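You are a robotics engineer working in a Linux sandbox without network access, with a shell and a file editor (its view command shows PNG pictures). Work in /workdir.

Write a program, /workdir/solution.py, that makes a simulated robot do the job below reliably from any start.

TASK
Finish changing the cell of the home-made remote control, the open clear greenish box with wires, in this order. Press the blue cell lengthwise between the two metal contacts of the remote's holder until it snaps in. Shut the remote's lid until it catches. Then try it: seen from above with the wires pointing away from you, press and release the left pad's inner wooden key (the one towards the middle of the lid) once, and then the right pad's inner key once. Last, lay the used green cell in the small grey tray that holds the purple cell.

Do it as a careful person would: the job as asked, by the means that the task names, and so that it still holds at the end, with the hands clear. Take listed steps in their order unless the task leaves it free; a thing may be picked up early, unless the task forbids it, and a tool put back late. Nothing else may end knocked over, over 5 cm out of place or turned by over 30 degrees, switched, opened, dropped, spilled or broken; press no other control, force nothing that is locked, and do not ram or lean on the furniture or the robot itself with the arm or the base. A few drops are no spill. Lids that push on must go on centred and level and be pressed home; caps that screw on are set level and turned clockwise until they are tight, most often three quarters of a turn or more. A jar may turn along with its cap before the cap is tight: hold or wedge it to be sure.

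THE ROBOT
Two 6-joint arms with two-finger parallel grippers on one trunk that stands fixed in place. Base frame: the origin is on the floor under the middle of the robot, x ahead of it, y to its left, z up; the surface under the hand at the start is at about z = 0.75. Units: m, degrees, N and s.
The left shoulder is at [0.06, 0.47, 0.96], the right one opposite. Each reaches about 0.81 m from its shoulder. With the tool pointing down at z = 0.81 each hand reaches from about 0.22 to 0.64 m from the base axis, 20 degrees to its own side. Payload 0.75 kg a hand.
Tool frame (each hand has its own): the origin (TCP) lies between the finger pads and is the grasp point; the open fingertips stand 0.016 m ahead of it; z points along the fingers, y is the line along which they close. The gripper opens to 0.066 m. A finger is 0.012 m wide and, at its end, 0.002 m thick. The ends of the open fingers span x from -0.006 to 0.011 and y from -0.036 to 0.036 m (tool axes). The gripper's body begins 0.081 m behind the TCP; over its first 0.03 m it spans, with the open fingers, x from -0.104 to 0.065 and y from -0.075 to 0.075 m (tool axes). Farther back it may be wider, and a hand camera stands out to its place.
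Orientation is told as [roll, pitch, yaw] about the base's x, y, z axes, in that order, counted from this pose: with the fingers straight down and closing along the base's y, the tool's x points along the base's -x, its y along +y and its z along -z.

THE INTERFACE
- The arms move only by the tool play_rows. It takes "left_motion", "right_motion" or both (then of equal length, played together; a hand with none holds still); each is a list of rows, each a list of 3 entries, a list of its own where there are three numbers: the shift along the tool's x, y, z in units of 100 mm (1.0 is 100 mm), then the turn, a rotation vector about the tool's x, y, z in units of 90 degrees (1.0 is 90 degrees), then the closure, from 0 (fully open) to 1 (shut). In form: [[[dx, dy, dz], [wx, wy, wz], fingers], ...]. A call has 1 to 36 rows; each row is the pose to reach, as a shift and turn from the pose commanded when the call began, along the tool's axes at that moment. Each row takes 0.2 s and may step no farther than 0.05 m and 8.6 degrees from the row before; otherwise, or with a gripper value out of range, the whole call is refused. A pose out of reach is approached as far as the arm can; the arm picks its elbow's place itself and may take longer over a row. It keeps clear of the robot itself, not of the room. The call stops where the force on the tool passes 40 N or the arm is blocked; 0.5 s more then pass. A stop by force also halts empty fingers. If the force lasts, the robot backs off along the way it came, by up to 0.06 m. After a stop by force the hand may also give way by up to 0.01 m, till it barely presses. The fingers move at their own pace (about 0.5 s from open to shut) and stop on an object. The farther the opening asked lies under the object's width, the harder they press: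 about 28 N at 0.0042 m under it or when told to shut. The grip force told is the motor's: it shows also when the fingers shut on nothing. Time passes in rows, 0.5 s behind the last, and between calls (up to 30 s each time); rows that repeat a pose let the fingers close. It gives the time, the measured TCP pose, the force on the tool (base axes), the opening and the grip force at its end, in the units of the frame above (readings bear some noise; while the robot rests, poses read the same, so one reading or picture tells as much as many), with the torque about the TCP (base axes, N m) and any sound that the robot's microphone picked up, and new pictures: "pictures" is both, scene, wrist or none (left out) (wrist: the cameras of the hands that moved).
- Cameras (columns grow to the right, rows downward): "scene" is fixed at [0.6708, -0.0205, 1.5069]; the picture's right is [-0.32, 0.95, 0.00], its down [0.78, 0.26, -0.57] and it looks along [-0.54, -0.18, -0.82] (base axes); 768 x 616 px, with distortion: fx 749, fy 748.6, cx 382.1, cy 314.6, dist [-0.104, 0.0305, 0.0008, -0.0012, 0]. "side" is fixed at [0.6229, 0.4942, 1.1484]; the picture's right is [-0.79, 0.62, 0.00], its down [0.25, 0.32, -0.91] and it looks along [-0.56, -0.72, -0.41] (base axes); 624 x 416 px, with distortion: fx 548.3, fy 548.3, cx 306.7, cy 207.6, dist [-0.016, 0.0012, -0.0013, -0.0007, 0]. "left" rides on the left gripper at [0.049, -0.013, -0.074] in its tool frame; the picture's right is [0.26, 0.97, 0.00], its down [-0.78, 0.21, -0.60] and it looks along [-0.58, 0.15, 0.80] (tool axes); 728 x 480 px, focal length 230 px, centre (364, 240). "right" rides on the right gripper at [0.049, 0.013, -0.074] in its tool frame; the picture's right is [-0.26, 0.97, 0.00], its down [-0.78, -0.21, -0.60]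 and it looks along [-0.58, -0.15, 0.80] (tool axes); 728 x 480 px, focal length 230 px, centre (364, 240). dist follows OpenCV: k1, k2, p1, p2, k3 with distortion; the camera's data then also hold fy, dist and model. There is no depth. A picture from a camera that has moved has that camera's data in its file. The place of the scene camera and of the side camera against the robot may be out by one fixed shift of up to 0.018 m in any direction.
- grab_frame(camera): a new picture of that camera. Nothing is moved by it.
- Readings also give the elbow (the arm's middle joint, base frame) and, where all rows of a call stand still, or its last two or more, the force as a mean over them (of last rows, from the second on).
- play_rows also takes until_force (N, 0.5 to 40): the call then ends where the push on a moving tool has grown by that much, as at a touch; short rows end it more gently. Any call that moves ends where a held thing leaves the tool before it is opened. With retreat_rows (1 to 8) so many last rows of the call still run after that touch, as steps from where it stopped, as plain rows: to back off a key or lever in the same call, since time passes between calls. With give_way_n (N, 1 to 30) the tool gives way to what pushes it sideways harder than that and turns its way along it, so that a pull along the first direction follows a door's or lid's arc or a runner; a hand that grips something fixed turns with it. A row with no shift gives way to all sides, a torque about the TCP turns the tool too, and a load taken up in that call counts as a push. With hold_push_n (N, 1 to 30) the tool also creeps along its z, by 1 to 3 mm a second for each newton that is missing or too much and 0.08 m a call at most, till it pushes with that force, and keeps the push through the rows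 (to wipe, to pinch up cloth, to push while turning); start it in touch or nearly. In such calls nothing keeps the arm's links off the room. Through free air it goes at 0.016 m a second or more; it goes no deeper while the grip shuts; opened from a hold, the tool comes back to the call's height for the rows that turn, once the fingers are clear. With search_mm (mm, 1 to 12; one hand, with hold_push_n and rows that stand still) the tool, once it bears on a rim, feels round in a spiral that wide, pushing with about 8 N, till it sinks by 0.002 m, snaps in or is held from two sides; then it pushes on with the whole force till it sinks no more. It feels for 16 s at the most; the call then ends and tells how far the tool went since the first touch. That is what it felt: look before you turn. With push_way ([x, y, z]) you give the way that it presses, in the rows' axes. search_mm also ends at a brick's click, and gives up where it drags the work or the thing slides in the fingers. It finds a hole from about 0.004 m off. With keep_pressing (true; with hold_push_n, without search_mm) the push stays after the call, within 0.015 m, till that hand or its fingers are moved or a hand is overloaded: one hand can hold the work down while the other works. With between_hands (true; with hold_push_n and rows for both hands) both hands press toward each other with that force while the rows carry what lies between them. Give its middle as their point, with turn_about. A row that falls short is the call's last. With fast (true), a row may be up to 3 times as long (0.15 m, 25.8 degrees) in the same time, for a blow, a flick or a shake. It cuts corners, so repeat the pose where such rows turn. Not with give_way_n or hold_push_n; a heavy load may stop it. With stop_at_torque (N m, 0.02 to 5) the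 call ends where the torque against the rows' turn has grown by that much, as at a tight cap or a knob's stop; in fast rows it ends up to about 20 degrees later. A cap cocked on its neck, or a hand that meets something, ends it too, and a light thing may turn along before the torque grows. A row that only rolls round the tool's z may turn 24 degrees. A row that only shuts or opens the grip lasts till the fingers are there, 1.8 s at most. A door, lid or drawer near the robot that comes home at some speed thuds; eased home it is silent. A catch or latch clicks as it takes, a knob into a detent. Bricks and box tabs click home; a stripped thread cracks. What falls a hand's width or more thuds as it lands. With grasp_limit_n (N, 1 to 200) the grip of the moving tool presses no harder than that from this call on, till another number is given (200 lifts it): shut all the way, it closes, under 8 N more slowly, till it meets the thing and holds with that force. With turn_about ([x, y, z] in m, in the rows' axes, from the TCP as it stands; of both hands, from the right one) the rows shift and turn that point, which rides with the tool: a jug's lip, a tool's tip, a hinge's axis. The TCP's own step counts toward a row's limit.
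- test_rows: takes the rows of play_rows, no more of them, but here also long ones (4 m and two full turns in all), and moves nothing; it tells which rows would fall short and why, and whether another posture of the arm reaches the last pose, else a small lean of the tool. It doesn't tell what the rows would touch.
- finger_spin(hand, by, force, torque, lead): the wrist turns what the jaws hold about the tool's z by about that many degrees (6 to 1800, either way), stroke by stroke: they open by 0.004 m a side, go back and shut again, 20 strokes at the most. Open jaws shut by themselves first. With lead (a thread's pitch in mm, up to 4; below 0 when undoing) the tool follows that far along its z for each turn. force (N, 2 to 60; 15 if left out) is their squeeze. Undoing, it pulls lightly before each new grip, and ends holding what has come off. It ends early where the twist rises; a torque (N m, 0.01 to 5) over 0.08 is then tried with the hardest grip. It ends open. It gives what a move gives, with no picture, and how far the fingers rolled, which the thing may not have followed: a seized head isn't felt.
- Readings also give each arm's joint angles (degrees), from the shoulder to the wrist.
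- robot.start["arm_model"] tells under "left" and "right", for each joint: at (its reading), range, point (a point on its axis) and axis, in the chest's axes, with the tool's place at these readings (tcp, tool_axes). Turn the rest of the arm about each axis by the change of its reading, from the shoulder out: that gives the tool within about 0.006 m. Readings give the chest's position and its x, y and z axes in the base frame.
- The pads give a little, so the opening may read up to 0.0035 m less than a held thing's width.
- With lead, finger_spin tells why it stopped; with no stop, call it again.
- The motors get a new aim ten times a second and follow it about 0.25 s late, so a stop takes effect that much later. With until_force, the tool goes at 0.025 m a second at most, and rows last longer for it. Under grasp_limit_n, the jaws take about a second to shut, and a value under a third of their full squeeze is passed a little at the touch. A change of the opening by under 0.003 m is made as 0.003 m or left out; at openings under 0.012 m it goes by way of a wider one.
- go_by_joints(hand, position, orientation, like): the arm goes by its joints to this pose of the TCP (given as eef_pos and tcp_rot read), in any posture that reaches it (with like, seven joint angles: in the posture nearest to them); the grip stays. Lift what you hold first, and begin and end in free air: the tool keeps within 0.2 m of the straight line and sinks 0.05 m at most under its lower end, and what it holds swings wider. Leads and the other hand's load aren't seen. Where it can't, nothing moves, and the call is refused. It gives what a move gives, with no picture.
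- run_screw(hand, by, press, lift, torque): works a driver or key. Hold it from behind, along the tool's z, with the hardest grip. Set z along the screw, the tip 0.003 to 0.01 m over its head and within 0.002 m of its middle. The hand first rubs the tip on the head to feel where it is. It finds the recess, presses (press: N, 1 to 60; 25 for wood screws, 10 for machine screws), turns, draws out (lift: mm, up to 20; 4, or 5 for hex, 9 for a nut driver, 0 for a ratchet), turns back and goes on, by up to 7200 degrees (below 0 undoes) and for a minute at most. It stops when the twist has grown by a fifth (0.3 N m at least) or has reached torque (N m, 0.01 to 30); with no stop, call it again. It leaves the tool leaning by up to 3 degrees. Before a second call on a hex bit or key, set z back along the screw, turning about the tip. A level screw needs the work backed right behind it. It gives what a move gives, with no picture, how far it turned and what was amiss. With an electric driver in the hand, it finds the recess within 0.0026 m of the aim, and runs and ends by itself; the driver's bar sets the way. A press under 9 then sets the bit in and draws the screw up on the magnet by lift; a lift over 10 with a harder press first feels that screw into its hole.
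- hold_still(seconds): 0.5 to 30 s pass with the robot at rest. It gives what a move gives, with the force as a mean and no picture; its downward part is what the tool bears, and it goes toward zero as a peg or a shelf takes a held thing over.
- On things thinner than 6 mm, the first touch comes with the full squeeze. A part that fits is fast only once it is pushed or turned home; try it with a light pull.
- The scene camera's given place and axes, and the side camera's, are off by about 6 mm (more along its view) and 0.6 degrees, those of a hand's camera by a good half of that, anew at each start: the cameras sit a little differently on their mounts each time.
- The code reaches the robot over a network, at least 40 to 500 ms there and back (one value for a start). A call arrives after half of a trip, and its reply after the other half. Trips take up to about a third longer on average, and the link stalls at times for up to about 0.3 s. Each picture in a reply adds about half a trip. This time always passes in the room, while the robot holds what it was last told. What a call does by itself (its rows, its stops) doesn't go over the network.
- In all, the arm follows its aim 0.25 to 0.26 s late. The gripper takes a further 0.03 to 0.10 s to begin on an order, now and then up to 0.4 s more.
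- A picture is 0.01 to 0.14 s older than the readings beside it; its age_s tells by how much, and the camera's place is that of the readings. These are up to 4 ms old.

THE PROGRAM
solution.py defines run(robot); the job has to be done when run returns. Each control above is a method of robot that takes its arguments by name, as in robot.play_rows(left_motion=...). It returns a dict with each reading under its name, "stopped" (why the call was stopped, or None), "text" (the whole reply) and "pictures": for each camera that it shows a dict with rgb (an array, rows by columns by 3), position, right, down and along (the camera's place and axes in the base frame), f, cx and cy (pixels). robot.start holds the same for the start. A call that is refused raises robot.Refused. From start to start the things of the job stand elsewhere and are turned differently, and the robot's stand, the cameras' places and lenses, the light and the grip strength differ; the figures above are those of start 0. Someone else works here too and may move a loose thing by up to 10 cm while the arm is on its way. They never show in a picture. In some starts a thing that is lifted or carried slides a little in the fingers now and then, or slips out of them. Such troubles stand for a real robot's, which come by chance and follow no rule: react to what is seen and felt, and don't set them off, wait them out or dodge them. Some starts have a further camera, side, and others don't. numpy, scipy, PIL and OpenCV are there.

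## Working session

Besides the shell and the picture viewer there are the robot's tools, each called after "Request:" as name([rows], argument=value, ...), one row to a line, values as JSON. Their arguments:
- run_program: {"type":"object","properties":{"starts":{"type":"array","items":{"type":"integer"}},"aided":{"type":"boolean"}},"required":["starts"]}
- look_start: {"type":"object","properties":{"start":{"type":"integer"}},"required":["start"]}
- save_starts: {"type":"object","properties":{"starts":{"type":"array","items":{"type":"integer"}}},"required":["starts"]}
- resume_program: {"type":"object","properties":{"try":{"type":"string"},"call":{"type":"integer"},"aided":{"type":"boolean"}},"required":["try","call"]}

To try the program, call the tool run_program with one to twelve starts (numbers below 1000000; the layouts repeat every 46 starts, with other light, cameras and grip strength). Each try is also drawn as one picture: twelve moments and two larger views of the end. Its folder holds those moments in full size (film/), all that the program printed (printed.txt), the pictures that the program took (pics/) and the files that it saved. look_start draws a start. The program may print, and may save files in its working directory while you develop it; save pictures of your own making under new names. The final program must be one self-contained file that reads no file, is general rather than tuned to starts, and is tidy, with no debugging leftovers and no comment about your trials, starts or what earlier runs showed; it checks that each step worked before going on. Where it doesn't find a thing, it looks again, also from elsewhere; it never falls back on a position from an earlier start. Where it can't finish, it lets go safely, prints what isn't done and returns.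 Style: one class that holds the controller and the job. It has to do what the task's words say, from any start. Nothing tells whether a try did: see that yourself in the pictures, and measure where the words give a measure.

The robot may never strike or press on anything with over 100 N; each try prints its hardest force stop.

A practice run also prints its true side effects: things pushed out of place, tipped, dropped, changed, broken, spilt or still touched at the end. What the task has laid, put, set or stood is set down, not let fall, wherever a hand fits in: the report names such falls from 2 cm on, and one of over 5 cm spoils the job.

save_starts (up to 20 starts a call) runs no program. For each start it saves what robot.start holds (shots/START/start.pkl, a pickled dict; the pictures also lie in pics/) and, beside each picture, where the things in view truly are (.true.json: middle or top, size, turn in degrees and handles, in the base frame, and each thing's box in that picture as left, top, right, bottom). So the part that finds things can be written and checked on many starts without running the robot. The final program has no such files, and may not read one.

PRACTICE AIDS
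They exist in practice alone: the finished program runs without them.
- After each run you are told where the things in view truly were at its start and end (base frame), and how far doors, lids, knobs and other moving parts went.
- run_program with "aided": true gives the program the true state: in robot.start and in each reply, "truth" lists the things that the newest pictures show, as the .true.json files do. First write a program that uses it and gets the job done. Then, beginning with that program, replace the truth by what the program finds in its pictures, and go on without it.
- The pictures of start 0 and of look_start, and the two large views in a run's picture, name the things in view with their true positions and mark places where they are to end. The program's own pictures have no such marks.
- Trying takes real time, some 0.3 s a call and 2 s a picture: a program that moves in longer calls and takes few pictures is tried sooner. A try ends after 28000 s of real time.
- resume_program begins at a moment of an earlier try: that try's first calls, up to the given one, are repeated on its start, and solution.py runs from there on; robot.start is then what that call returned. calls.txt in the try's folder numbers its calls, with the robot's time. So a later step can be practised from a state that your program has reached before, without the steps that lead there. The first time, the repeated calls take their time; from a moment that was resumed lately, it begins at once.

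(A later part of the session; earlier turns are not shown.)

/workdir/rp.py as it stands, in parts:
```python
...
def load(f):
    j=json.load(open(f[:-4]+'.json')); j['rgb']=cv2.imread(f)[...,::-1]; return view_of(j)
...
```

View /workdir/v/a.png

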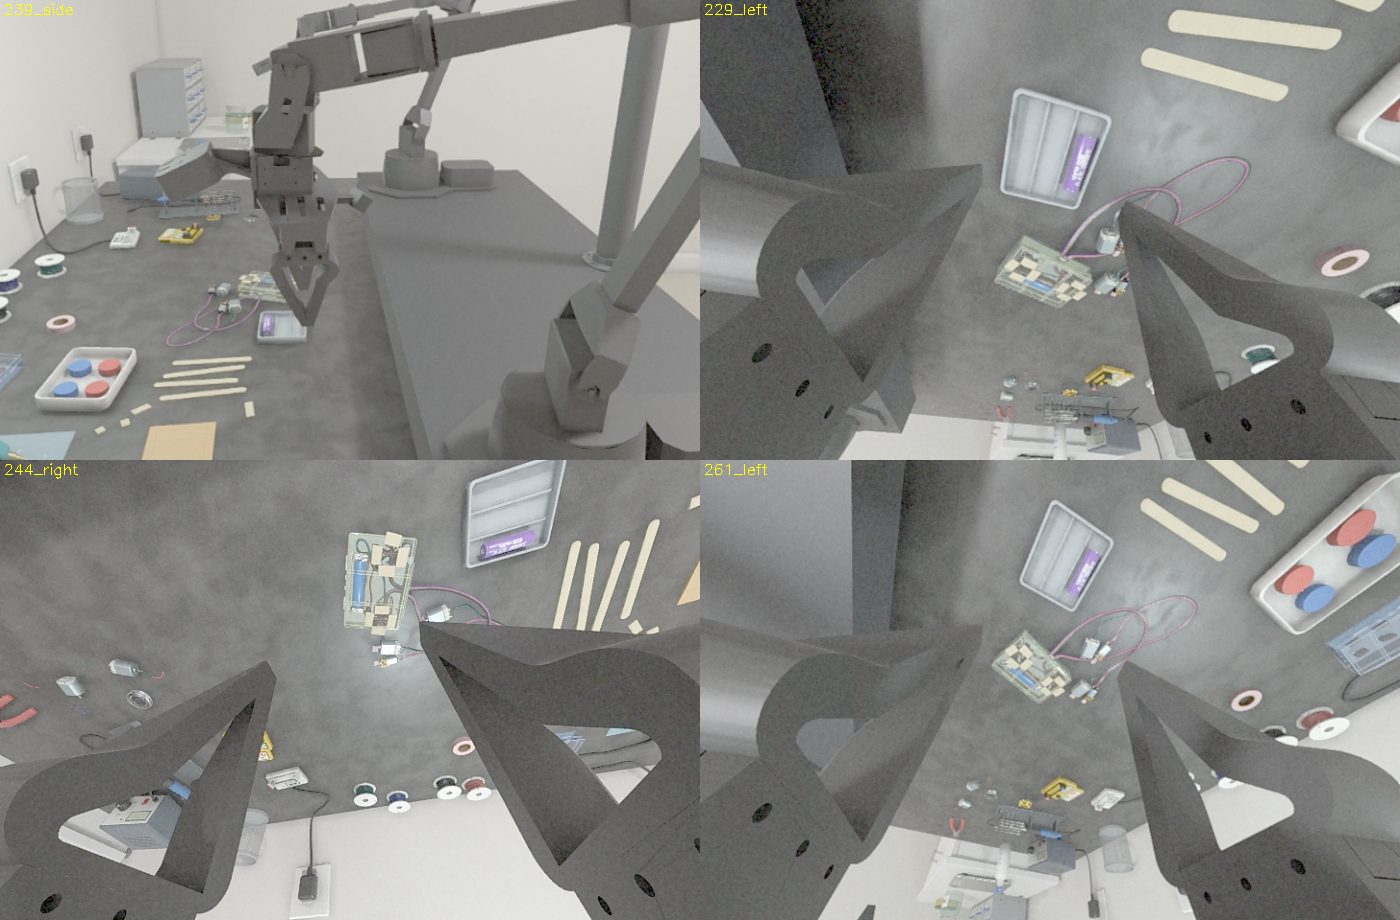

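```bash
cd /workdir; python - <<'E'
import cv2,numpy as np,json
from lib import *
im=cv2.imread('runs/092_start698/pics/258_right.png'); im=np.clip((im/255.)**0.6*255,0,255).astype(np.uint8)
z=cv2.resize(im[20:120,600:728],(614,480),interpolation=cv2.INTER_CUBIC); cv2.imwrite('v/a.png',np.hstack([im,z]))
J=json.load(open('runs/092_start698/pics/258_right.json')); print(J)
d=np.array(J['along'])+np.array(J['right'])*(657-J['cx'])/J['f']+np.array(J['down'])*(61-J['cy'])/J['f']; p=np.array(J['position']); print(p+d*(0.757-p[2])/d[2])
E
```

```text
{'position': [0.4616, -0.171, 1.0452], 'right': [0.5477, -0.8367, -0.0075], 'down': [-0.6671, -0.4421, 0.5996], 'along': [-0.505, -0.3233, -0.8003], 'f': 229.7, 'cx': 364.0, 'cy': 240.0, 'age_s': 0.049}
[ 0.62260866 -0.40705704  0.757     ]
```

View /workdir/v/a.png

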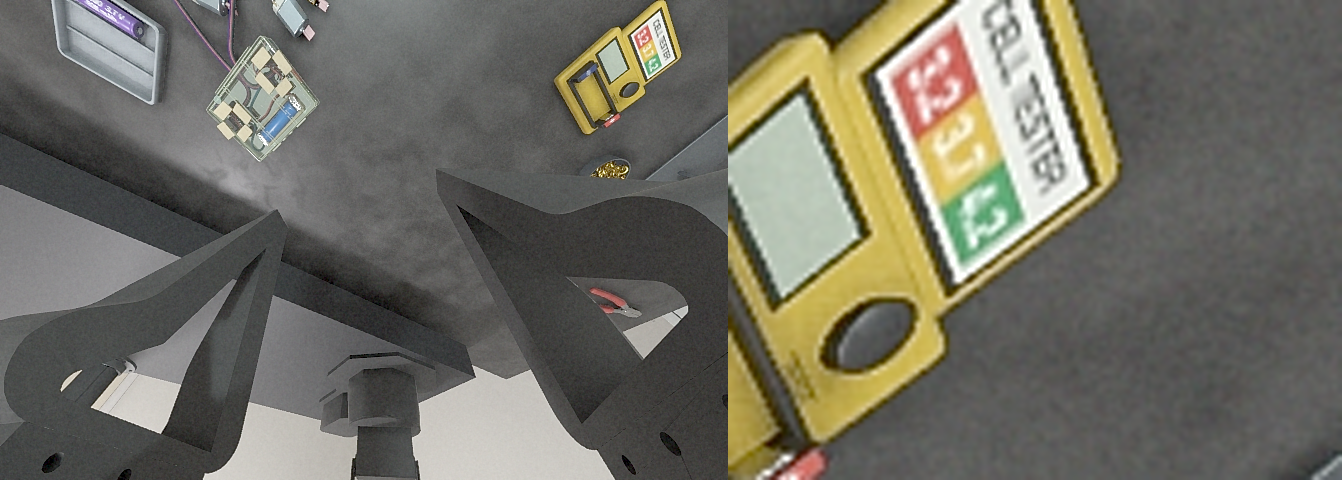

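```bash
cd /workdir; cat > solution.py <<'E'
import numpy as np
def run(robot):
    for pos,rot in (((0.36,0.14,0.93),(0,0,150)),((0.37,0.13,0.80),(0,0,150)),((0.33,0.2,0.80),(0,0,120))):
        try:
            r=robot.go_by_joints(hand='left',position=list(pos),orientation=list(rot))
            r=robot.grab_frame(camera='left')
            print([ (t['name'],t.get('centre')) for t in r.get('truth') or [] if 'cell' in t['name']])
        except robot.Refused as e: print(e)
    robot.go_by_joints(hand='left',position=[0.3,0.42,1.0],orientation=[0,0,0])
    for pos,rot in (((0.38,-0.22,0.93),(0,0,-150)),((0.38,-0.22,0.80),(0,0,-150))):
        try:
            r=robot.go_by_joints(hand='right',position=list(pos),orientation=list(rot))
            r=robot.grab_frame(camera='right')
            print([ (t['name'],t.get('centre')) for t in r.get('truth') or [] if 'cell' in t['name']])
        except robot.Refused as e: print(e)
E
```

```text
(no output)
```

Request:
resume_program(try="092_start698", call=203, aided=true)

```text
start 698: the program ran to its end; ended at 360 s after 11 calls; force stops 0; side effects: cell green is still touched; picture: runs/093_start698/film.png
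truly, at the start (base frame, m): remote control middle [0.373, -0.103, 0.76], turned -18.0 degrees; remote control lid middle [0.354, -0.161, 0.792], turned to 120.2 degrees (shut 0.0, open 125.0); left pad inner key middle [0.334, -0.163, 0.795], slid to -0.0 (shut 0.0, open 0.002); right pad inner key middle [0.373, -0.177, 0.797], slid to -0.0 (shut 0.0, open 0.002); lithium cell middle [0.28, -0.049, 0.757], turned -52.0 degrees; cell tray top [0.34, 0.05, 0.753], turned -90.0 degrees; right pad forward key middle [0.383, -0.187, 0.809], slid to -0.0 (shut 0.0, open 0.002); right pad outer key middle [0.396, -0.184, 0.796], slid to -0.0 (shut 0.0, open 0.002); left pad forward key middle [0.319, -0.166, 0.808], slid to -0.0 (shut 0.0, open 0.002); right pad reverse key middle [0.386, -0.174, 0.785], slid to -0.0 (shut 0.0, open 0.002); left pad outer key middle [0.308, -0.155, 0.797], slid to -0.0 (shut 0.0, open 0.002); lithium cell middle [0.3, -0.22, 0.757], turned -90.0 degrees; left pad reverse key middle [0.323, -0.153, 0.785], slid to -0.0 (shut 0.0, open 0.002); spare motor middle [0.385, -0.46, 0.758], turned -30.0 degrees; lithium cell middle [0.364, 0.05, 0.761], turned -89.0 degrees; cell tray middle [0.34, 0.05, 0.757], turned -90.0 degrees
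truly, at the end (base frame, m): remote control middle [0.371, -0.092, 0.76], turned -19.0 degrees; remote control lid middle [0.369, -0.093, 0.77], turned to -0.0 degrees (shut 0.0, open 125.0); left pad inner key middle [0.355, -0.081, 0.775], slid to -0.0 (shut 0.0, open 0.002); right pad inner key middle [0.394, -0.092, 0.775], slid to -0.0 (shut 0.0, open 0.002); lithium cell middle [0.072, -0.075, 0.1], turned -120.0 degrees; cell tray top [0.34, 0.05, 0.753], turned -90.0 degrees; right pad reverse key middle [0.4, -0.109, 0.775], slid to -0.0 (shut 0.0, open 0.002); lithium cell middle [0.364, -0.112, 0.759], turned -17.0 degrees; right pad reverse switch plunger middle [0.401, -0.109, 0.764], slid to -0.0 (shut 0.0, open 0.001); right pad outer key middle [0.417, -0.101, 0.775], slid to -0.0 (shut 0.0, open 0.002); left pad reverse key middle [0.338, -0.088, 0.775], slid to -0.0 (shut 0.0, open 0.002); right pad forward key middle [0.41, -0.083, 0.775], slid to -0.0 (shut 0.0, open 0.002); near gear motor flag middle [0.474, -0.11, 0.755], turned to 0.0 degrees (shut 0.0, open 360.0); near small motor flag middle [0.452, -0.09, 0.758], turned to 51118.1 degrees (shut 0.0, open 360.0); near small motor middle [0.454, -0.085, 0.758], turned 163.0 degrees; left pad outer key middle [0.329, -0.07, 0.775], slid to -0.0 (shut 0.0, open 0.002)
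truly, parts that move: remote control lid turns from 0 (shut) to 125 (open) degrees: 120.2 at the start, -0 to 121.6 on the way, -0 at the end; left pad inner key slides from 0 (shut) to 2 (open) mm: -0 at the start, -0 to 1.5 on the way, -0 at the end; right pad inner key slides from 0 (shut) to 2 (open) mm: -0 at the start, -0 to 1.5 on the way, -0 at the end; right pad forward key slides from 0 (shut) to 2 (open) mm: -0 at the start, -0 to -0 on the way, -0 at the end; right pad outer key slides from 0 (shut) to 2 (open) mm: -0 at the start, -0 to -0 on the way, -0 at the end; left pad forward key slides from 0 (shut) to 2 (open) mm: -0 at the start, -0 to -0 on the way, -0 at the end; right pad reverse key slides from 0 (shut) to 2 (open) mm: -0 at the start, -0 to -0 on the way, -0 at the end; left pad outer key slides from 0 (shut) to 2 (open) mm: -0 at the start, -0 to -0 on the way, -0 at the end
[('lithium cell', [0.071, -0.077, 0.1]), ('cell tray', None), ('lithium cell', [0.365, 0.05, 0.761]), ('cell tray', [0.34, 0.05, 0.757])]
[('lithium cell', [0.071, -0.077, 0.1]), ('cell tray', None), ('lithium cell', [0.365, 0.05, 0.761]), ('cell tray', [0.34, 0.05, 0.757])]
[('lithium cell', [0.072, -0.075, 0.1]), ('cell tray', None), ('cell tray', [0.34, 0.05, 0.757]), ('lithium cell', [0.365, 0.05, 0.761])]
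[('lithium cell', [0.072, -0.075, 0.1]), ('cell tray', None), ('lithium cell', [0.364, -0.112, 0.759])]
[('lithium cell', [0.072, -0.075, 0.1]), ('cell tray', None), ('lithium cell', [0.364, -0.112, 0.759])]
```

```bash
cd /workdir; cp old/clean_092.py solution.py; cmp solution.py lib.py && echo same
```

```text
same
```

Request:
run_program(starts=[704,705,706,707,708,709,710,711,712,713,714,715], aided=false)

```text
start 704: the program ran to its end; ended at 304 s after 211 calls; force stops 0; side effects: none; picture: runs/094_start704/film.png
truly, at the start (base frame, m): remote control middle [0.422, -0.072, 0.76], turned 149.0 degrees; remote control lid middle [0.454, -0.02, 0.792], turned to 120.3 degrees (shut 0.0, open 125.0); left pad inner key middle [0.473, -0.022, 0.795], slid to -0.0 (shut 0.0, open 0.002); right pad inner key middle [0.439, -0.001, 0.797], slid to -0.0 (shut 0.0, open 0.002); lithium cell middle [0.268, -0.047, 0.757], turned 114.0 degrees; cell tray top [0.34, 0.05, 0.753], turned -90.0 degrees; green and black wire middle [0.373, -0.183, 0.756]; blue and red wire middle [0.373, -0.183, 0.755]; lithium cell middle [0.3, -0.22, 0.757], turned -90.0 degrees; far small motor middle [0.365, -0.146, 0.758], turned -32.0 degrees; far small motor flag middle [0.367, -0.141, 0.758], turned to -0.0 degrees (shut 0.0, open 360.0); wire snippet middle [0.41, -0.43, 0.751], turned -70.0 degrees; far gear motor middle [0.344, -0.143, 0.755], turned -40.0 degrees; blue and red wire middle [0.331, -0.147, 0.753]; green and black wire middle [0.332, -0.145, 0.753]; far gear motor flag middle [0.358, -0.126, 0.755], turned to -0.0 degrees (shut 0.0, open 360.0)
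truly, at the end (base frame, m): remote control middle [0.414, -0.103, 0.76], turned 156.0 degrees; remote control lid middle [0.415, -0.102, 0.77], turned to -0.0 degrees (shut 0.0, open 125.0); left pad inner key middle [0.429, -0.115, 0.775], slid to -0.0 (shut 0.0, open 0.002); right pad inner key middle [0.391, -0.1, 0.775], slid to -0.0 (shut 0.0, open 0.002); lithium cell middle [0.341, 0.05, 0.761], turned -90.0 degrees; cell tray top [0.34, 0.05, 0.753], turned -90.0 degrees; spare motor middle [0.385, -0.46, 0.758], turned -30.0 degrees; spare motor shaft middle [0.394, -0.444, 0.758], turned to -0.0 degrees (shut 0.0, open 360.0); craft stick offcut middle [0.375, 0.45, 0.751], turned -18.0 degrees; wire snippet middle [0.41, -0.43, 0.751], turned -70.0 degrees; solder coil middle [0.44, -0.49, 0.754], turned -90.0 degrees; spare motor middle [0.39, -0.56, 0.758], turned -110.0 degrees; cardboard plate middle [0.45, 0.34, 0.751], turned -86.0 degrees; craft stick offcut middle [0.375, 0.252, 0.751], turned 10.0 degrees; cardboard plate middle [0.45, 0.52, 0.751], turned -97.0 degrees; brass tip cleaner middle [0.525, -0.465, 0.761], turned -90.0 degrees
truly, parts that move: remote control lid turns from 0 (shut) to 125 (open) degrees: 120.3 at the start, -0 to 125 on the way, -0 at the end; left pad inner key slides from 0 (shut) to 2 (open) mm: -0 at the start, -0 to 1.5 on the way, -0 at the end; right pad inner key slides from 0 (shut) to 2 (open) mm: -0 at the start, -0 to 1.5 on the way, -0 at the end; far small motor flag turns from 0 (shut) to 360 (open) degrees: -0 at the start, -0 to 669 on the way, 657.1 at the end; far gear motor flag turns from 0 (shut) to 360 (open) degrees: -0 at the start, -0 to -0 on the way, -0 at the end; test button slides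 from 0 (shut) to 2 (open) mm: -0 at the start, -0 to -0 on the way, -0 at the end; spare motor shaft turns from 0 (shut) to 360 (open) degrees: -0 at the start, -0 to -0 on the way, -0 at the end; right pad forward key slides from 0 (shut) to 2 (open) mm: -0 at the start, -0 to -0 on the way, -0 at the end
The job is done.

start 705: the program ran to its end; ended at 308 s after 173 calls; force stops 0; side effects: none; picture: runs/094_start705/film.png
truly, at the start (base frame, m): remote control middle [0.501, 0.025, 0.76], turned 6.0 degrees; remote control lid middle [0.506, -0.036, 0.792], turned to 120.2 degrees (shut 0.0, open 125.0); left pad inner key middle [0.49, -0.045, 0.795], slid to -0.0 (shut 0.0, open 0.002); right pad inner key middle [0.53, -0.042, 0.797], slid to -0.0 (shut 0.0, open 0.002); lithium cell middle [0.349, 0.096, 0.757], turned 30.0 degrees; cell tray top [0.44, 0.15, 0.753], turned -90.0 degrees; lithium cell middle [0.4, -0.12, 0.757], turned -90.0 degrees; left pad forward key middle [0.477, -0.054, 0.808], slid to -0.0 (shut 0.0, open 0.002); left pad outer key middle [0.462, -0.049, 0.797], slid to -0.0 (shut 0.0, open 0.002); cell tray middle [0.44, 0.15, 0.757], turned -90.0 degrees; lithium cell middle [0.464, 0.15, 0.761], turned -89.0 degrees; left pad reverse key middle [0.475, -0.041, 0.785], slid to -0.0 (shut 0.0, open 0.002); right pad forward key middle [0.543, -0.047, 0.809], slid to -0.0 (shut 0.0, open 0.002); far small motor middle [0.503, 0.118, 0.758], turned -176.0 degrees; far small motor flag middle [0.503, 0.113, 0.758], turned to -0.0 degrees (shut 0.0, open 360.0); blue and red wire middle [0.523, 0.14, 0.753]
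truly, at the end (base frame, m): remote control middle [0.487, 0.025, 0.76], turned 5.0 degrees; remote control lid middle [0.486, 0.023, 0.77], turned to -0.0 degrees (shut 0.0, open 125.0); left pad inner key middle [0.468, 0.028, 0.775], slid to -0.0 (shut 0.0, open 0.002); right pad inner key middle [0.508, 0.033, 0.775], slid to -0.0 (shut 0.0, open 0.002); lithium cell middle [0.441, 0.147, 0.761], turned -90.0 degrees; cell tray top [0.44, 0.15, 0.753], turned -90.0 degrees; craft stick offcut middle [0.475, 0.352, 0.751], turned 10.0 degrees; spare motor middle [0.49, -0.46, 0.758], turned -110.0 degrees; spare motor middle [0.485, -0.36, 0.758], turned -30.0 degrees; craft stick offcut middle [0.475, 0.55, 0.751], turned -18.0 degrees; solder coil middle [0.54, -0.39, 0.754], turned -90.0 degrees; cardboard plate middle [0.55, 0.44, 0.751], turned -86.0 degrees; craft stick middle [0.54, 0.316, 0.751], turned -82.0 degrees; pliers middle [0.505, -0.632, 0.756], turned -78.0 degrees; craft stick middle [0.554, 0.289, 0.751], turned -87.0 degrees; craft stick middle [0.547, 0.262, 0.751], turned -80.0 degrees
truly, parts that move: remote control lid turns from 0 (shut) to 125 (open) degrees: 120.2 at the start, -0 to 123.8 on the way, -0 at the end; left pad inner key slides from 0 (shut) to 2 (open) mm: -0 at the start, -0 to 1.5 on the way, -0 at the end; right pad inner key slides from 0 (shut) to 2 (open) mm: -0 at the start, -0 to 1.5 on the way, -0 at the end; left pad forward key slides from 0 (shut) to 2 (open) mm: -0 at the start, -0 to -0 on the way, -0 at the end; left pad outer key slides from 0 (shut) to 2 (open) mm: -0 at the start, -0 to -0 on the way, -0 at the end; left pad reverse key slides from 0 (shut) to 2 (open) mm: -0 at the start, -0 to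 -0 on the way, -0 at the end; right pad forward key slides from 0 (shut) to 2 (open) mm: -0 at the start, -0 to -0 on the way, -0 at the end; far small motor flag turns from 0 (shut) to 360 (open) degrees: -0 at the start, -0 to 51956.6 on the way, 51956.6 at the end
The job is done.

start 706: the program ran to its end; ended at 472 s after 318 calls; force stops 0; side effects: none; picture: runs/094_start706/film.png
truly, at the start (base frame, m): remote control middle [0.555, 0.03, 0.76], turned -169.0 degrees; remote control lid middle [0.544, 0.09, 0.792], turned to 120.2 degrees (shut 0.0, open 125.0); left pad inner key middle [0.559, 0.101, 0.795], slid to -0.0 (shut 0.0, open 0.002); right pad inner key middle [0.519, 0.094, 0.797], slid to -0.0 (shut 0.0, open 0.002); lithium cell middle [0.314, -0.003, 0.757], turned -2.0 degrees; cell tray top [0.39, 0.1, 0.753], turned -90.0 degrees; craft stick offcut middle [0.425, 0.302, 0.751], turned 10.0 degrees; lithium cell middle [0.414, 0.1, 0.761], turned -89.0 degrees; cell tray middle [0.39, 0.1, 0.757], turned -90.0 degrees; lithium cell middle [0.35, -0.17, 0.757], turned -90.0 degrees; right pad forward key middle [0.506, 0.098, 0.809], slid to -0.0 (shut 0.0, open 0.002); craft stick middle [0.49, 0.185, 0.751], turned -87.0 degrees; craft stick middle [0.49, 0.266, 0.751], turned -82.0 degrees; craft stick middle [0.497, 0.212, 0.751], turned -80.0 degrees; right pad outer key middle [0.495, 0.089, 0.796], slid to -0.0 (shut 0.0, open 0.002); craft stick middle [0.504, 0.239, 0.751], turned -87.0 degrees
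truly, at the end (base frame, m): remote control middle [0.525, 0.046, 0.76], turned -168.0 degrees; remote control lid middle [0.526, 0.048, 0.77], turned to -0.0 degrees (shut 0.0, open 125.0); left pad inner key middle [0.544, 0.045, 0.775], slid to -0.0 (shut 0.0, open 0.002); right pad inner key middle [0.505, 0.035, 0.775], slid to -0.0 (shut 0.0, open 0.002); lithium cell middle [0.389, 0.098, 0.761], turned -90.0 degrees; cell tray top [0.39, 0.1, 0.753], turned -90.0 degrees; spare motor middle [0.435, -0.41, 0.758], turned -30.0 degrees; craft stick offcut middle [0.425, 0.5, 0.751], turned -18.0 degrees; spare motor middle [0.44, -0.51, 0.758], turned -110.0 degrees; craft stick offcut middle [0.425, 0.302, 0.751], turned 10.0 degrees; solder coil middle [0.49, -0.44, 0.754], turned -90.0 degrees; cardboard plate middle [0.5, 0.39, 0.751], turned -86.0 degrees; craft stick middle [0.49, 0.266, 0.751], turned -82.0 degrees; cardboard plate middle [0.5, 0.57, 0.751], turned -97.0 degrees; brass tip cleaner middle [0.575, -0.415, 0.761], turned -90.0 degrees; craft stick middle [0.504, 0.239, 0.751], turned -87.0 degrees
truly, parts that move: remote control lid turns from 0 (shut) to 125 (open) degrees: 120.2 at the start, -0 to 125 on the way, -0 at the end; left pad inner key slides from 0 (shut) to 2 (open) mm: -0 at the start, -0 to 1.5 on the way, -0 at the end; right pad inner key slides from 0 (shut) to 2 (open) mm: -0 at the start, -0 to 1.5 on the way, -0 at the end; right pad forward key slides from 0 (shut) to 2 (open) mm: -0 at the start, -0 to -0 on the way, -0 at the end; right pad outer key slides from 0 (shut) to 2 (open) mm: -0 at the start, -0 to -0 on the way, -0 at the end; near gear motor flag turns from 0 (shut) to 360 (open) degrees: 0 at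 the start, 0 to 0 on the way, 0 at the end; near small motor flag turns from 0 (shut) to 360 (open) degrees: -0 at the start, -0 to 50263.4 on the way, 50263.4 at the end; far gear motor flag turns from 0 (shut) to 360 (open) degrees: -0 at the start, -0 to -0 on the way, -0 at the end
Setback: the blue cell sits too high in the fingers to be let go.
The job is done.

start 707: the program ran to its end; ended at 230 s after 156 calls; force stops 0; side effects: none; picture: runs/094_start707/film.png
truly, at the start (base frame, m): remote control middle [0.428, 0.038, 0.76], turned 9.0 degrees; remote control lid middle [0.436, -0.023, 0.792], turned to 120.2 degrees (shut 0.0, open 125.0); left pad inner key middle [0.42, -0.033, 0.795], slid to -0.0 (shut 0.0, open 0.002); right pad inner key middle [0.46, -0.028, 0.797], slid to -0.0 (shut 0.0, open 0.002); lithium cell middle [0.28, 0.076, 0.757], turned 19.0 degrees; cell tray top [0.34, 0.15, 0.753], turned -90.0 degrees; lithium cell middle [0.364, 0.15, 0.761], turned -89.0 degrees; cell tray middle [0.34, 0.15, 0.757], turned -90.0 degrees; far small motor middle [0.426, 0.131, 0.758], turned -173.0 degrees; far small motor flag middle [0.426, 0.126, 0.758], turned to 0.0 degrees (shut 0.0, open 360.0); blue and red wire middle [0.444, 0.154, 0.754]; green and black wire middle [0.444, 0.151, 0.754]; green and black wire middle [0.456, 0.188, 0.754]; far gear motor middle [0.444, 0.143, 0.755], turned 179.0 degrees; blue and red wire middle [0.457, 0.187, 0.754]; craft stick middle [0.44, 0.235, 0.751], turned -87.0 degrees
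truly, at the end (base frame, m): remote control middle [0.418, 0.049, 0.76], turned 8.0 degrees; remote control lid middle [0.417, 0.048, 0.77], turned to -0.0 degrees (shut 0.0, open 125.0); left pad inner key middle [0.399, 0.052, 0.775], slid to -0.0 (shut 0.0, open 0.002); right pad inner key middle [0.439, 0.059, 0.775], slid to -0.0 (shut 0.0, open 0.002); lithium cell middle [0.341, 0.149, 0.761], turned 90.0 degrees; cell tray top [0.34, 0.15, 0.753], turned -90.0 degrees; spare motor middle [0.39, -0.46, 0.758], turned -110.0 degrees; spare motor middle [0.385, -0.36, 0.758], turned -30.0 degrees; craft stick offcut middle [0.375, 0.352, 0.751], turned 10.0 degrees; solder coil middle [0.44, -0.39, 0.754], turned -90.0 degrees; cardboard plate middle [0.45, 0.44, 0.751], turned -86.0 degrees; craft stick offcut middle [0.375, 0.55, 0.751], turned -18.0 degrees; craft stick middle [0.44, 0.316, 0.751], turned -82.0 degrees; craft stick middle [0.454, 0.289, 0.751], turned -87.0 degrees; craft stick middle [0.447, 0.262, 0.751], turned -80.0 degrees; pliers middle [0.404, -0.632, 0.756], turned -78.0 degrees
truly, parts that move: remote control lid turns from 0 (shut) to 125 (open) degrees: 120.2 at the start, -0 to 125 on the way, -0 at the end; left pad inner key slides from 0 (shut) to 2 (open) mm: -0 at the start, -0 to 1.5 on the way, -0 at the end; right pad inner key slides from 0 (shut) to 2 (open) mm: -0 at the start, -0 to 1.5 on the way, -0 at the end; far small motor flag turns from 0 (shut) to 360 (open) degrees: 0 at the start, 0 to 35082.4 on the way, 35082.4 at the end; left pad forward key slides from 0 (shut) to 2 (open) mm: -0 at the start, -0 to -0 on the way, -0 at the end; left pad outer key slides from 0 (shut) to 2 (open) mm: -0 at the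 start, -0 to -0 on the way, -0 at the end; left pad reverse key slides from 0 (shut) to 2 (open) mm: -0 at the start, -0 to -0 on the way, -0 at the end; right pad forward key slides from 0 (shut) to 2 (open) mm: -0 at the start, -0 to -0 on the way, -0 at the end
The job is done.

start 708: the program ran to its end; ended at 286 s after 208 calls; force stops 0; side effects: none; picture: runs/094_start708/film.png
truly, at the start (base frame, m): remote control middle [0.436, -0.162, 0.76], turned -178.0 degrees; remote control lid middle [0.435, -0.101, 0.792], turned to 120.2 degrees (shut 0.0, open 125.0); left pad inner key middle [0.452, -0.093, 0.795], slid to -0.0 (shut 0.0, open 0.002); right pad inner key middle [0.412, -0.093, 0.797], slid to -0.0 (shut 0.0, open 0.002); lithium cell middle [0.293, 0.085, 0.757], turned 83.0 degrees; cell tray top [0.39, 0.1, 0.753], turned -90.0 degrees; lithium cell middle [0.414, 0.1, 0.761], turned -89.0 degrees; cell tray middle [0.39, 0.1, 0.757], turned -90.0 degrees; right pad forward key middle [0.399, -0.087, 0.809], slid to -0.0 (shut 0.0, open 0.002); right pad outer key middle [0.387, -0.094, 0.796], slid to -0.0 (shut 0.0, open 0.002); left pad forward key middle [0.466, -0.085, 0.808], slid to -0.0 (shut 0.0, open 0.002); spare motor middle [0.435, -0.41, 0.758], turned -30.0 degrees; right pad reverse key middle [0.4, -0.101, 0.785], slid to -0.0 (shut 0.0, open 0.002); wire snippet middle [0.46, -0.38, 0.751], turned -70.0 degrees; solder coil middle [0.49, -0.44, 0.754], turned -90.0 degrees; left pad outer key middle [0.48, -0.091, 0.797], slid to -0.0 (shut 0.0, open 0.002)
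truly, at the end (base frame, m): remote control middle [0.439, -0.174, 0.76], turned -175.0 degrees; remote control lid middle [0.44, -0.172, 0.77], turned to -0.0 degrees (shut 0.0, open 125.0); left pad inner key middle [0.458, -0.177, 0.775], slid to -0.0 (shut 0.0, open 0.002); right pad inner key middle [0.418, -0.182, 0.775], slid to -0.0 (shut 0.0, open 0.002); lithium cell middle [0.389, 0.097, 0.761], turned -91.0 degrees; cell tray top [0.39, 0.1, 0.753], turned -90.0 degrees; spare motor middle [0.435, -0.41, 0.758], turned -30.0 degrees; blue and red wire middle [0.392, -0.311, 0.756]; green and black wire middle [0.395, -0.311, 0.755]; craft stick offcut middle [0.425, 0.5, 0.751], turned -18.0 degrees; spare motor middle [0.44, -0.51, 0.758], turned -110.0 degrees; far gear motor middle [0.383, -0.281, 0.755], turned 45.0 degrees; far gear motor flag middle [0.367, -0.265, 0.755], turned to -0.0 degrees (shut 0.0, open 360.0); craft stick offcut middle [0.425, 0.302, 0.751], turned 10.0 degrees; far small motor middle [0.408, -0.272, 0.758], turned 66.0 degrees; solder coil middle [0.49, -0.44, 0.754], turned -90.0 degrees
truly, parts that move: remote control lid turns from 0 (shut) to 125 (open) degrees: 120.2 at the start, -0 to 122 on the way, -0 at the end; left pad inner key slides from 0 (shut) to 2 (open) mm: -0 at the start, -0 to 1.5 on the way, -0 at the end; right pad inner key slides from 0 (shut) to 2 (open) mm: -0 at the start, -0 to 1.5 on the way, -0 at the end; right pad forward key slides from 0 (shut) to 2 (open) mm: -0 at the start, -0 to -0 on the way, -0 at the end; right pad outer key slides from 0 (shut) to 2 (open) mm: -0 at the start, -0 to -0 on the way, -0 at the end; left pad forward key slides from 0 (shut) to 2 (open) mm: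 -0 at the start, -0 to -0 on the way, -0 at the end; right pad reverse key slides from 0 (shut) to 2 (open) mm: -0 at the start, -0 to -0 on the way, -0 at the end; left pad outer key slides from 0 (shut) to 2 (open) mm: -0 at the start, -0 to -0 on the way, -0 at the end
The job is done.

start 709: the program ran to its end; ended at 280 s after 169 calls; force stops 0; side effects: none; picture: runs/094_start709/film.png
truly, at the start (base frame, m): remote control middle [0.425, -0.061, 0.76], turned 95.0 degrees; remote control lid middle [0.486, -0.057, 0.792], turned to 120.2 degrees (shut 0.0, open 125.0); left pad inner key middle [0.495, -0.074, 0.795], slid to -0.0 (shut 0.0, open 0.002); right pad inner key middle [0.492, -0.033, 0.797], slid to -0.0 (shut 0.0, open 0.002); lithium cell middle [0.331, 0.044, 0.757], turned -104.0 degrees; cell tray top [0.39, 0.15, 0.753], turned -90.0 degrees; lithium cell middle [0.35, -0.12, 0.757], turned -90.0 degrees; far small motor middle [0.332, -0.057, 0.758], turned -86.0 degrees; far small motor flag middle [0.337, -0.057, 0.758], turned to -0.0 degrees (shut 0.0, open 360.0); far gear motor middle [0.322, -0.039, 0.755], turned -95.0 degrees; far gear motor flag middle [0.344, -0.04, 0.755], turned to -0.0 degrees (shut 0.0, open 360.0); green and black wire middle [0.313, -0.037, 0.754]; blue and red wire middle [0.311, -0.037, 0.753]; left pad forward key middle [0.503, -0.087, 0.808], slid to -0.0 (shut 0.0, open 0.002); near gear motor middle [0.371, 0.025, 0.755], turned -64.0 degrees; near gear motor flag middle [0.391, 0.034, 0.755], turned to 0.0 degrees (shut 0.0, open 360.0)
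truly, at the end (base frame, m): remote control middle [0.417, -0.064, 0.76], turned 94.0 degrees; remote control lid middle [0.419, -0.065, 0.77], turned to -0.0 degrees (shut 0.0, open 125.0); left pad inner key middle [0.414, -0.083, 0.775], slid to -0.0 (shut 0.0, open 0.002); right pad inner key middle [0.409, -0.043, 0.775], slid to -0.0 (shut 0.0, open 0.002); lithium cell middle [0.39, 0.149, 0.761], turned 90.0 degrees; cell tray top [0.39, 0.15, 0.753], turned -90.0 degrees; craft stick offcut middle [0.425, 0.352, 0.751], turned 10.0 degrees; spare motor middle [0.44, -0.46, 0.758], turned -110.0 degrees; spare motor middle [0.435, -0.36, 0.758], turned -30.0 degrees; craft stick offcut middle [0.425, 0.55, 0.751], turned -18.0 degrees; solder coil middle [0.49, -0.39, 0.754], turned -90.0 degrees; cardboard plate middle [0.5, 0.44, 0.751], turned -86.0 degrees; craft stick middle [0.49, 0.316, 0.751], turned -82.0 degrees; craft stick middle [0.504, 0.289, 0.751], turned -87.0 degrees; craft stick middle [0.497, 0.262, 0.751], turned -80.0 degrees; pliers middle [0.454, -0.632, 0.756], turned -78.0 degrees
truly, parts that move: remote control lid turns from 0 (shut) to 125 (open) degrees: 120.2 at the start, -0 to 122 on the way, -0 at the end; left pad inner key slides from 0 (shut) to 2 (open) mm: -0 at the start, -0 to 1.5 on the way, -0 at the end; right pad inner key slides from 0 (shut) to 2 (open) mm: -0 at the start, -0 to 1.5 on the way, -0 at the end; far small motor flag turns from 0 (shut) to 360 (open) degrees: -0 at the start, -0 to -0 on the way, -0 at the end; far gear motor flag turns from 0 (shut) to 360 (open) degrees: -0 at the start, -0 to -0 on the way, -0 at the end; left pad forward key slides from 0 (shut) to 2 (open) mm: -0 at the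 start, -0 to -0 on the way, -0 at the end; near gear motor flag turns from 0 (shut) to 360 (open) degrees: 0 at the start, 0 to 0 on the way, 0 at the end; left pad outer key slides from 0 (shut) to 2 (open) mm: -0 at the start, -0 to -0 on the way, -0 at the end
The job is done.

start 710: the program ran to its end; ended at 276 s after 189 calls; force stops 0; side effects: none; picture: runs/094_start710/film.png
truly, at the start (base frame, m): remote control middle [0.496, 0.079, 0.76], turned 180.0 degrees; remote control lid middle [0.497, 0.14, 0.792], turned to 120.2 degrees (shut 0.0, open 125.0); left pad inner key middle [0.515, 0.148, 0.795], slid to -0.0 (shut 0.0, open 0.002); right pad inner key middle [0.474, 0.149, 0.797], slid to -0.0 (shut 0.0, open 0.002); lithium cell middle [0.248, 0.058, 0.757], turned 127.0 degrees; cell tray top [0.34, 0.15, 0.753], turned -90.0 degrees; lithium cell middle [0.3, -0.12, 0.757], turned -90.0 degrees; right pad forward key middle [0.462, 0.156, 0.809], slid to -0.0 (shut 0.0, open 0.002); craft stick middle [0.44, 0.316, 0.751], turned -82.0 degrees; craft stick middle [0.454, 0.289, 0.751], turned -87.0 degrees; craft stick middle [0.447, 0.262, 0.751], turned -80.0 degrees; craft stick offcut middle [0.515, 0.345, 0.751], turned -50.0 degrees; left pad forward key middle [0.528, 0.155, 0.808], slid to -0.0 (shut 0.0, open 0.002); craft stick middle [0.44, 0.235, 0.751], turned -87.0 degrees; right pad outer key middle [0.449, 0.149, 0.796], slid to -0.0 (shut 0.0, open 0.002); blue and red wire middle [0.444, -0.064, 0.753]
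truly, at the end (base frame, m): remote control middle [0.492, 0.072, 0.76], turned 179.0 degrees; remote control lid middle [0.493, 0.074, 0.77], turned to -0.0 degrees (shut 0.0, open 125.0); left pad inner key middle [0.511, 0.067, 0.775], slid to -0.0 (shut 0.0, open 0.002); right pad inner key middle [0.47, 0.066, 0.775], slid to -0.0 (shut 0.0, open 0.002); lithium cell middle [0.34, 0.151, 0.761], turned 89.0 degrees; cell tray top [0.338, 0.151, 0.753], turned -90.0 degrees; spare motor middle [0.39, -0.46, 0.758], turned -110.0 degrees; craft stick offcut middle [0.375, 0.352, 0.751], turned 10.0 degrees; spare motor middle [0.385, -0.36, 0.758], turned -30.0 degrees; solder coil middle [0.44, -0.39, 0.754], turned -90.0 degrees; cardboard plate middle [0.45, 0.44, 0.751], turned -86.0 degrees; craft stick offcut middle [0.375, 0.55, 0.751], turned -18.0 degrees; craft stick middle [0.44, 0.316, 0.751], turned -82.0 degrees; craft stick middle [0.454, 0.289, 0.751], turned -87.0 degrees; craft stick middle [0.447, 0.262, 0.751], turned -80.0 degrees; craft stick offcut middle [0.515, 0.345, 0.751], turned -50.0 degrees
truly, parts that move: remote control lid turns from 0 (shut) to 125 (open) degrees: 120.2 at the start, -0 to 121.6 on the way, -0 at the end; left pad inner key slides from 0 (shut) to 2 (open) mm: -0 at the start, -0 to 1.5 on the way, -0 at the end; right pad inner key slides from 0 (shut) to 2 (open) mm: -0 at the start, -0 to 1.5 on the way, -0 at the end; right pad forward key slides from 0 (shut) to 2 (open) mm: -0 at the start, -0 to -0 on the way, -0 at the end; left pad forward key slides from 0 (shut) to 2 (open) mm: -0 at the start, -0 to -0 on the way, -0 at the end; right pad outer key slides from 0 (shut) to 2 (open) mm: -0 at the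 start, -0 to -0 on the way, -0 at the end; far gear motor flag turns from 0 (shut) to 360 (open) degrees: -0 at the start, -0 to -0 on the way, -0 at the end; near small motor flag turns from 0 (shut) to 360 (open) degrees: -0 at the start, -0 to 49104.3 on the way, 49104.3 at the end
The job is done.

start 711: the program ran to its end; ended at 278 s after 185 calls; force stops 0; side effects: none; picture: runs/094_start711/film.png
truly, at the start (base frame, m): remote control middle [0.509, 0.022, 0.76], turned 173.0 degrees; remote control lid middle [0.517, 0.083, 0.792], turned to 120.2 degrees (shut 0.0, open 125.0); left pad inner key middle [0.536, 0.088, 0.795], slid to -0.0 (shut 0.0, open 0.002); right pad inner key middle [0.496, 0.094, 0.797], slid to -0.0 (shut 0.0, open 0.002); lithium cell middle [0.334, 0.005, 0.757], turned 83.0 degrees; cell tray top [0.39, 0.1, 0.753], turned -90.0 degrees; right pad forward key middle [0.484, 0.102, 0.809], slid to -0.0 (shut 0.0, open 0.002); craft stick middle [0.49, 0.266, 0.751], turned -82.0 degrees; right pad outer key middle [0.471, 0.097, 0.796], slid to -0.0 (shut 0.0, open 0.002); craft stick middle [0.497, 0.212, 0.751], turned -80.0 degrees; craft stick middle [0.504, 0.239, 0.751], turned -87.0 degrees; craft stick offcut middle [0.425, 0.302, 0.751], turned 10.0 degrees; craft stick middle [0.49, 0.185, 0.751], turned -87.0 degrees; right pad reverse key middle [0.483, 0.088, 0.785], slid to -0.0 (shut 0.0, open 0.002); left pad forward key middle [0.55, 0.093, 0.808], slid to -0.0 (shut 0.0, open 0.002); lithium cell middle [0.414, 0.1, 0.761], turned -89.0 degrees
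truly, at the end (base frame, m): remote control middle [0.502, 0.022, 0.76], turned 173.0 degrees; remote control lid middle [0.503, 0.023, 0.77], turned to -0.0 degrees (shut 0.0, open 125.0); left pad inner key middle [0.519, 0.015, 0.775], slid to -0.0 (shut 0.0, open 0.002); right pad inner key middle [0.479, 0.018, 0.775], slid to -0.0 (shut 0.0, open 0.002); lithium cell middle [0.387, 0.097, 0.761], turned -88.0 degrees; cell tray top [0.39, 0.1, 0.753], turned -90.0 degrees; spare motor middle [0.435, -0.41, 0.758], turned -30.0 degrees; craft stick offcut middle [0.425, 0.5, 0.751], turned -18.0 degrees; spare motor middle [0.44, -0.51, 0.758], turned -110.0 degrees; craft stick offcut middle [0.425, 0.302, 0.751], turned 10.0 degrees; solder coil middle [0.49, -0.44, 0.754], turned -90.0 degrees; cardboard plate middle [0.5, 0.39, 0.751], turned -86.0 degrees; craft stick middle [0.49, 0.266, 0.751], turned -82.0 degrees; cardboard plate middle [0.5, 0.57, 0.751], turned -97.0 degrees; craft stick middle [0.504, 0.239, 0.751], turned -87.0 degrees; brass tip cleaner middle [0.575, -0.415, 0.761], turned -90.0 degrees
truly, parts that move: remote control lid turns from 0 (shut) to 125 (open) degrees: 120.2 at the start, -0 to 121.6 on the way, -0 at the end; left pad inner key slides from 0 (shut) to 2 (open) mm: -0 at the start, -0 to 1.5 on the way, -0 at the end; right pad inner key slides from 0 (shut) to 2 (open) mm: -0 at the start, -0 to 1.5 on the way, -0 at the end; right pad forward key slides from 0 (shut) to 2 (open) mm: -0 at the start, -0 to -0 on the way, -0 at the end; right pad outer key slides from 0 (shut) to 2 (open) mm: -0 at the start, -0 to -0 on the way, -0 at the end; right pad reverse key slides from 0 (shut) to 2 (open) mm: -0 at the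 start, -0 to -0 on the way, -0 at the end; left pad forward key slides from 0 (shut) to 2 (open) mm: -0 at the start, -0 to -0 on the way, -0 at the end; near small motor flag turns from 0 (shut) to 360 (open) degrees: -0 at the start, -0 to 48974.4 on the way, 48974.4 at the end
The job is done.

start 712: the program ran to its end; ended at 293 s after 214 calls; force stops 0; side effects: none; picture: runs/094_start712/film.png
truly, at the start (base frame, m): remote control middle [0.399, 0.014, 0.779], turned 56.0 degrees; remote control lid middle [0.456, -0.025, 0.773], turned to 122.2 degrees (shut 0.0, open 125.0); left pad inner key middle [0.453, -0.044, 0.771], slid to -0.0 (shut 0.0, open 0.002); right pad inner key middle [0.477, -0.011, 0.773], slid to -0.0 (shut 0.0, open 0.002); lithium cell middle [0.303, 0.083, 0.757], turned -96.0 degrees; cell tray top [0.39, 0.15, 0.753], turned -90.0 degrees; lithium cell middle [0.35, -0.12, 0.757], turned -90.0 degrees; lithium cell middle [0.414, 0.15, 0.761], turned -89.0 degrees; cell tray middle [0.39, 0.15, 0.757], turned -90.0 degrees; left pad outer key middle [0.439, -0.068, 0.771], slid to -0.0 (shut 0.0, open 0.002); left pad forward key middle [0.457, -0.063, 0.777], slid to -0.0 (shut 0.0, open 0.002); left pad reverse key middle [0.436, -0.049, 0.765], slid to -0.0 (shut 0.0, open 0.002); green and black wire middle [0.421, 0.036, 0.764]; blue and red wire middle [0.425, 0.036, 0.765]; right pad forward key middle [0.495, -0.008, 0.779], slid to -0.0 (shut 0.0, open 0.002); blue and red wire middle [0.501, 0.044, 0.769]
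truly, at the end (base frame, m): remote control middle [0.383, 0.023, 0.771], turned 43.0 degrees; remote control lid middle [0.385, 0.019, 0.781], turned to -0.0 degrees (shut 0.0, open 125.0); left pad inner key middle [0.368, 0.011, 0.787], slid to -0.0 (shut 0.0, open 0.002); right pad inner key middle [0.397, 0.039, 0.789], slid to -0.0 (shut 0.0, open 0.002); lithium cell middle [0.39, 0.15, 0.761], turned 90.0 degrees; cell tray top [0.39, 0.15, 0.753], turned -90.0 degrees; craft stick offcut middle [0.425, 0.352, 0.751], turned 10.0 degrees; spare motor middle [0.44, -0.46, 0.758], turned -110.0 degrees; spare motor middle [0.435, -0.36, 0.758], turned -30.0 degrees; craft stick offcut middle [0.425, 0.55, 0.751], turned -18.0 degrees; solder coil middle [0.49, -0.39, 0.754], turned -90.0 degrees; cardboard plate middle [0.5, 0.44, 0.751], turned -86.0 degrees; craft stick middle [0.49, 0.316, 0.751], turned -82.0 degrees; craft stick middle [0.504, 0.289, 0.751], turned -87.0 degrees; craft stick middle [0.497, 0.262, 0.751], turned -80.0 degrees; craft stick middle [0.49, 0.235, 0.751], turned -87.0 degrees
truly, parts that move: remote control lid turns from 0 (shut) to 125 (open) degrees: 122.2 at the start, -0 to 125 on the way, -0 at the end; left pad inner key slides from 0 (shut) to 2 (open) mm: -0 at the start, -0 to 1.5 on the way, -0 at the end; right pad inner key slides from 0 (shut) to 2 (open) mm: -0 at the start, -0 to 1.5 on the way, -0 at the end; left pad outer key slides from 0 (shut) to 2 (open) mm: -0 at the start, -0 to -0 on the way, -0 at the end; left pad forward key slides from 0 (shut) to 2 (open) mm: -0 at the start, -0 to -0 on the way, -0 at the end; left pad reverse key slides from 0 (shut) to 2 (open) mm: -0 at the start, -0 to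 -0 on the way, -0 at the end; right pad forward key slides from 0 (shut) to 2 (open) mm: -0 at the start, -0 to -0 on the way, -0 at the end; right pad reverse key slides from 0 (shut) to 2 (open) mm: -0 at the start, -0 to -0 on the way, -0 at the end
The job is done.

start 713: the program ran to its end; ended at 292 s after 184 calls; force stops 0; side effects: none; picture: runs/094_start713/film.png
truly, at the start (base frame, m): remote control middle [0.521, 0.067, 0.76], turned -168.0 degrees; remote control lid middle [0.509, 0.127, 0.792], turned to 120.2 degrees (shut 0.0, open 125.0); left pad inner key middle [0.525, 0.138, 0.795], slid to -0.0 (shut 0.0, open 0.002); right pad inner key middle [0.485, 0.131, 0.797], slid to -0.0 (shut 0.0, open 0.002); lithium cell middle [0.256, 0.063, 0.757], turned 0.0 degrees; cell tray top [0.34, 0.1, 0.753], turned -90.0 degrees; lithium cell middle [0.3, -0.17, 0.757], turned -90.0 degrees; near gear motor middle [0.441, 0.003, 0.755], turned 32.0 degrees; near gear motor flag middle [0.43, 0.022, 0.755], turned to 0.0 degrees (shut 0.0, open 360.0); blue and red wire middle [0.499, -0.084, 0.753]; green and black wire middle [0.5, -0.084, 0.753]; near small motor middle [0.46, 0.011, 0.758], turned 14.0 degrees; near small motor flag middle [0.459, 0.016, 0.758], turned to -0.0 degrees (shut 0.0, open 360.0); blue and red wire middle [0.51, -0.049, 0.753]; green and black wire middle [0.51, -0.047, 0.754]; far gear motor middle [0.51, -0.039, 0.755], turned 2.0 degrees
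truly, at the end (base frame, m): remote control middle [0.512, 0.063, 0.76], turned -166.0 degrees; remote control lid middle [0.513, 0.065, 0.77], turned to -0.0 degrees (shut 0.0, open 125.0); left pad inner key middle [0.531, 0.063, 0.775], slid to -0.0 (shut 0.0, open 0.002); right pad inner key middle [0.492, 0.051, 0.775], slid to -0.0 (shut 0.0, open 0.002); lithium cell middle [0.338, 0.099, 0.761], turned 90.0 degrees; cell tray top [0.342, 0.1, 0.753], turned -90.0 degrees; spare motor middle [0.385, -0.41, 0.758], turned -30.0 degrees; craft stick offcut middle [0.375, 0.5, 0.751], turned -18.0 degrees; spare motor middle [0.39, -0.51, 0.758], turned -110.0 degrees; craft stick offcut middle [0.375, 0.302, 0.751], turned 10.0 degrees; solder coil middle [0.44, -0.44, 0.754], turned -90.0 degrees; cardboard plate middle [0.45, 0.39, 0.751], turned -86.0 degrees; craft stick middle [0.44, 0.266, 0.751], turned -82.0 degrees; cardboard plate middle [0.45, 0.57, 0.751], turned -97.0 degrees; brass tip cleaner middle [0.525, -0.415, 0.761], turned -90.0 degrees; craft stick offcut middle [0.525, 0.485, 0.751], turned -75.0 degrees
truly, parts that move: remote control lid turns from 0 (shut) to 125 (open) degrees: 120.2 at the start, -0 to 121.9 on the way, -0 at the end; left pad inner key slides from 0 (shut) to 2 (open) mm: -0 at the start, -0 to 1.5 on the way, -0 at the end; right pad inner key slides from 0 (shut) to 2 (open) mm: -0 at the start, -0 to 1.5 on the way, -0 at the end; near gear motor flag turns from 0 (shut) to 360 (open) degrees: 0 at the start, 0 to 0 on the way, 0 at the end; near small motor flag turns from 0 (shut) to 360 (open) degrees: -0 at the start, -0 to 52092.5 on the way, 52092.5 at the end; right pad forward key slides from 0 (shut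) to 2 (open) mm: -0 at the start, -0 to -0 on the way, -0 at the end; test button slides from 0 (shut) to 2 (open) mm: -0 at the start, -0 to -0 on the way, -0 at the end; right pad outer key slides from 0 (shut) to 2 (open) mm: -0 at the start, -0 to -0 on the way, -0 at the end
The job is done.

start 714: the program ran to its end; ended at 261 s after 160 calls; force stops 0; side effects: none; picture: runs/094_start714/film.png
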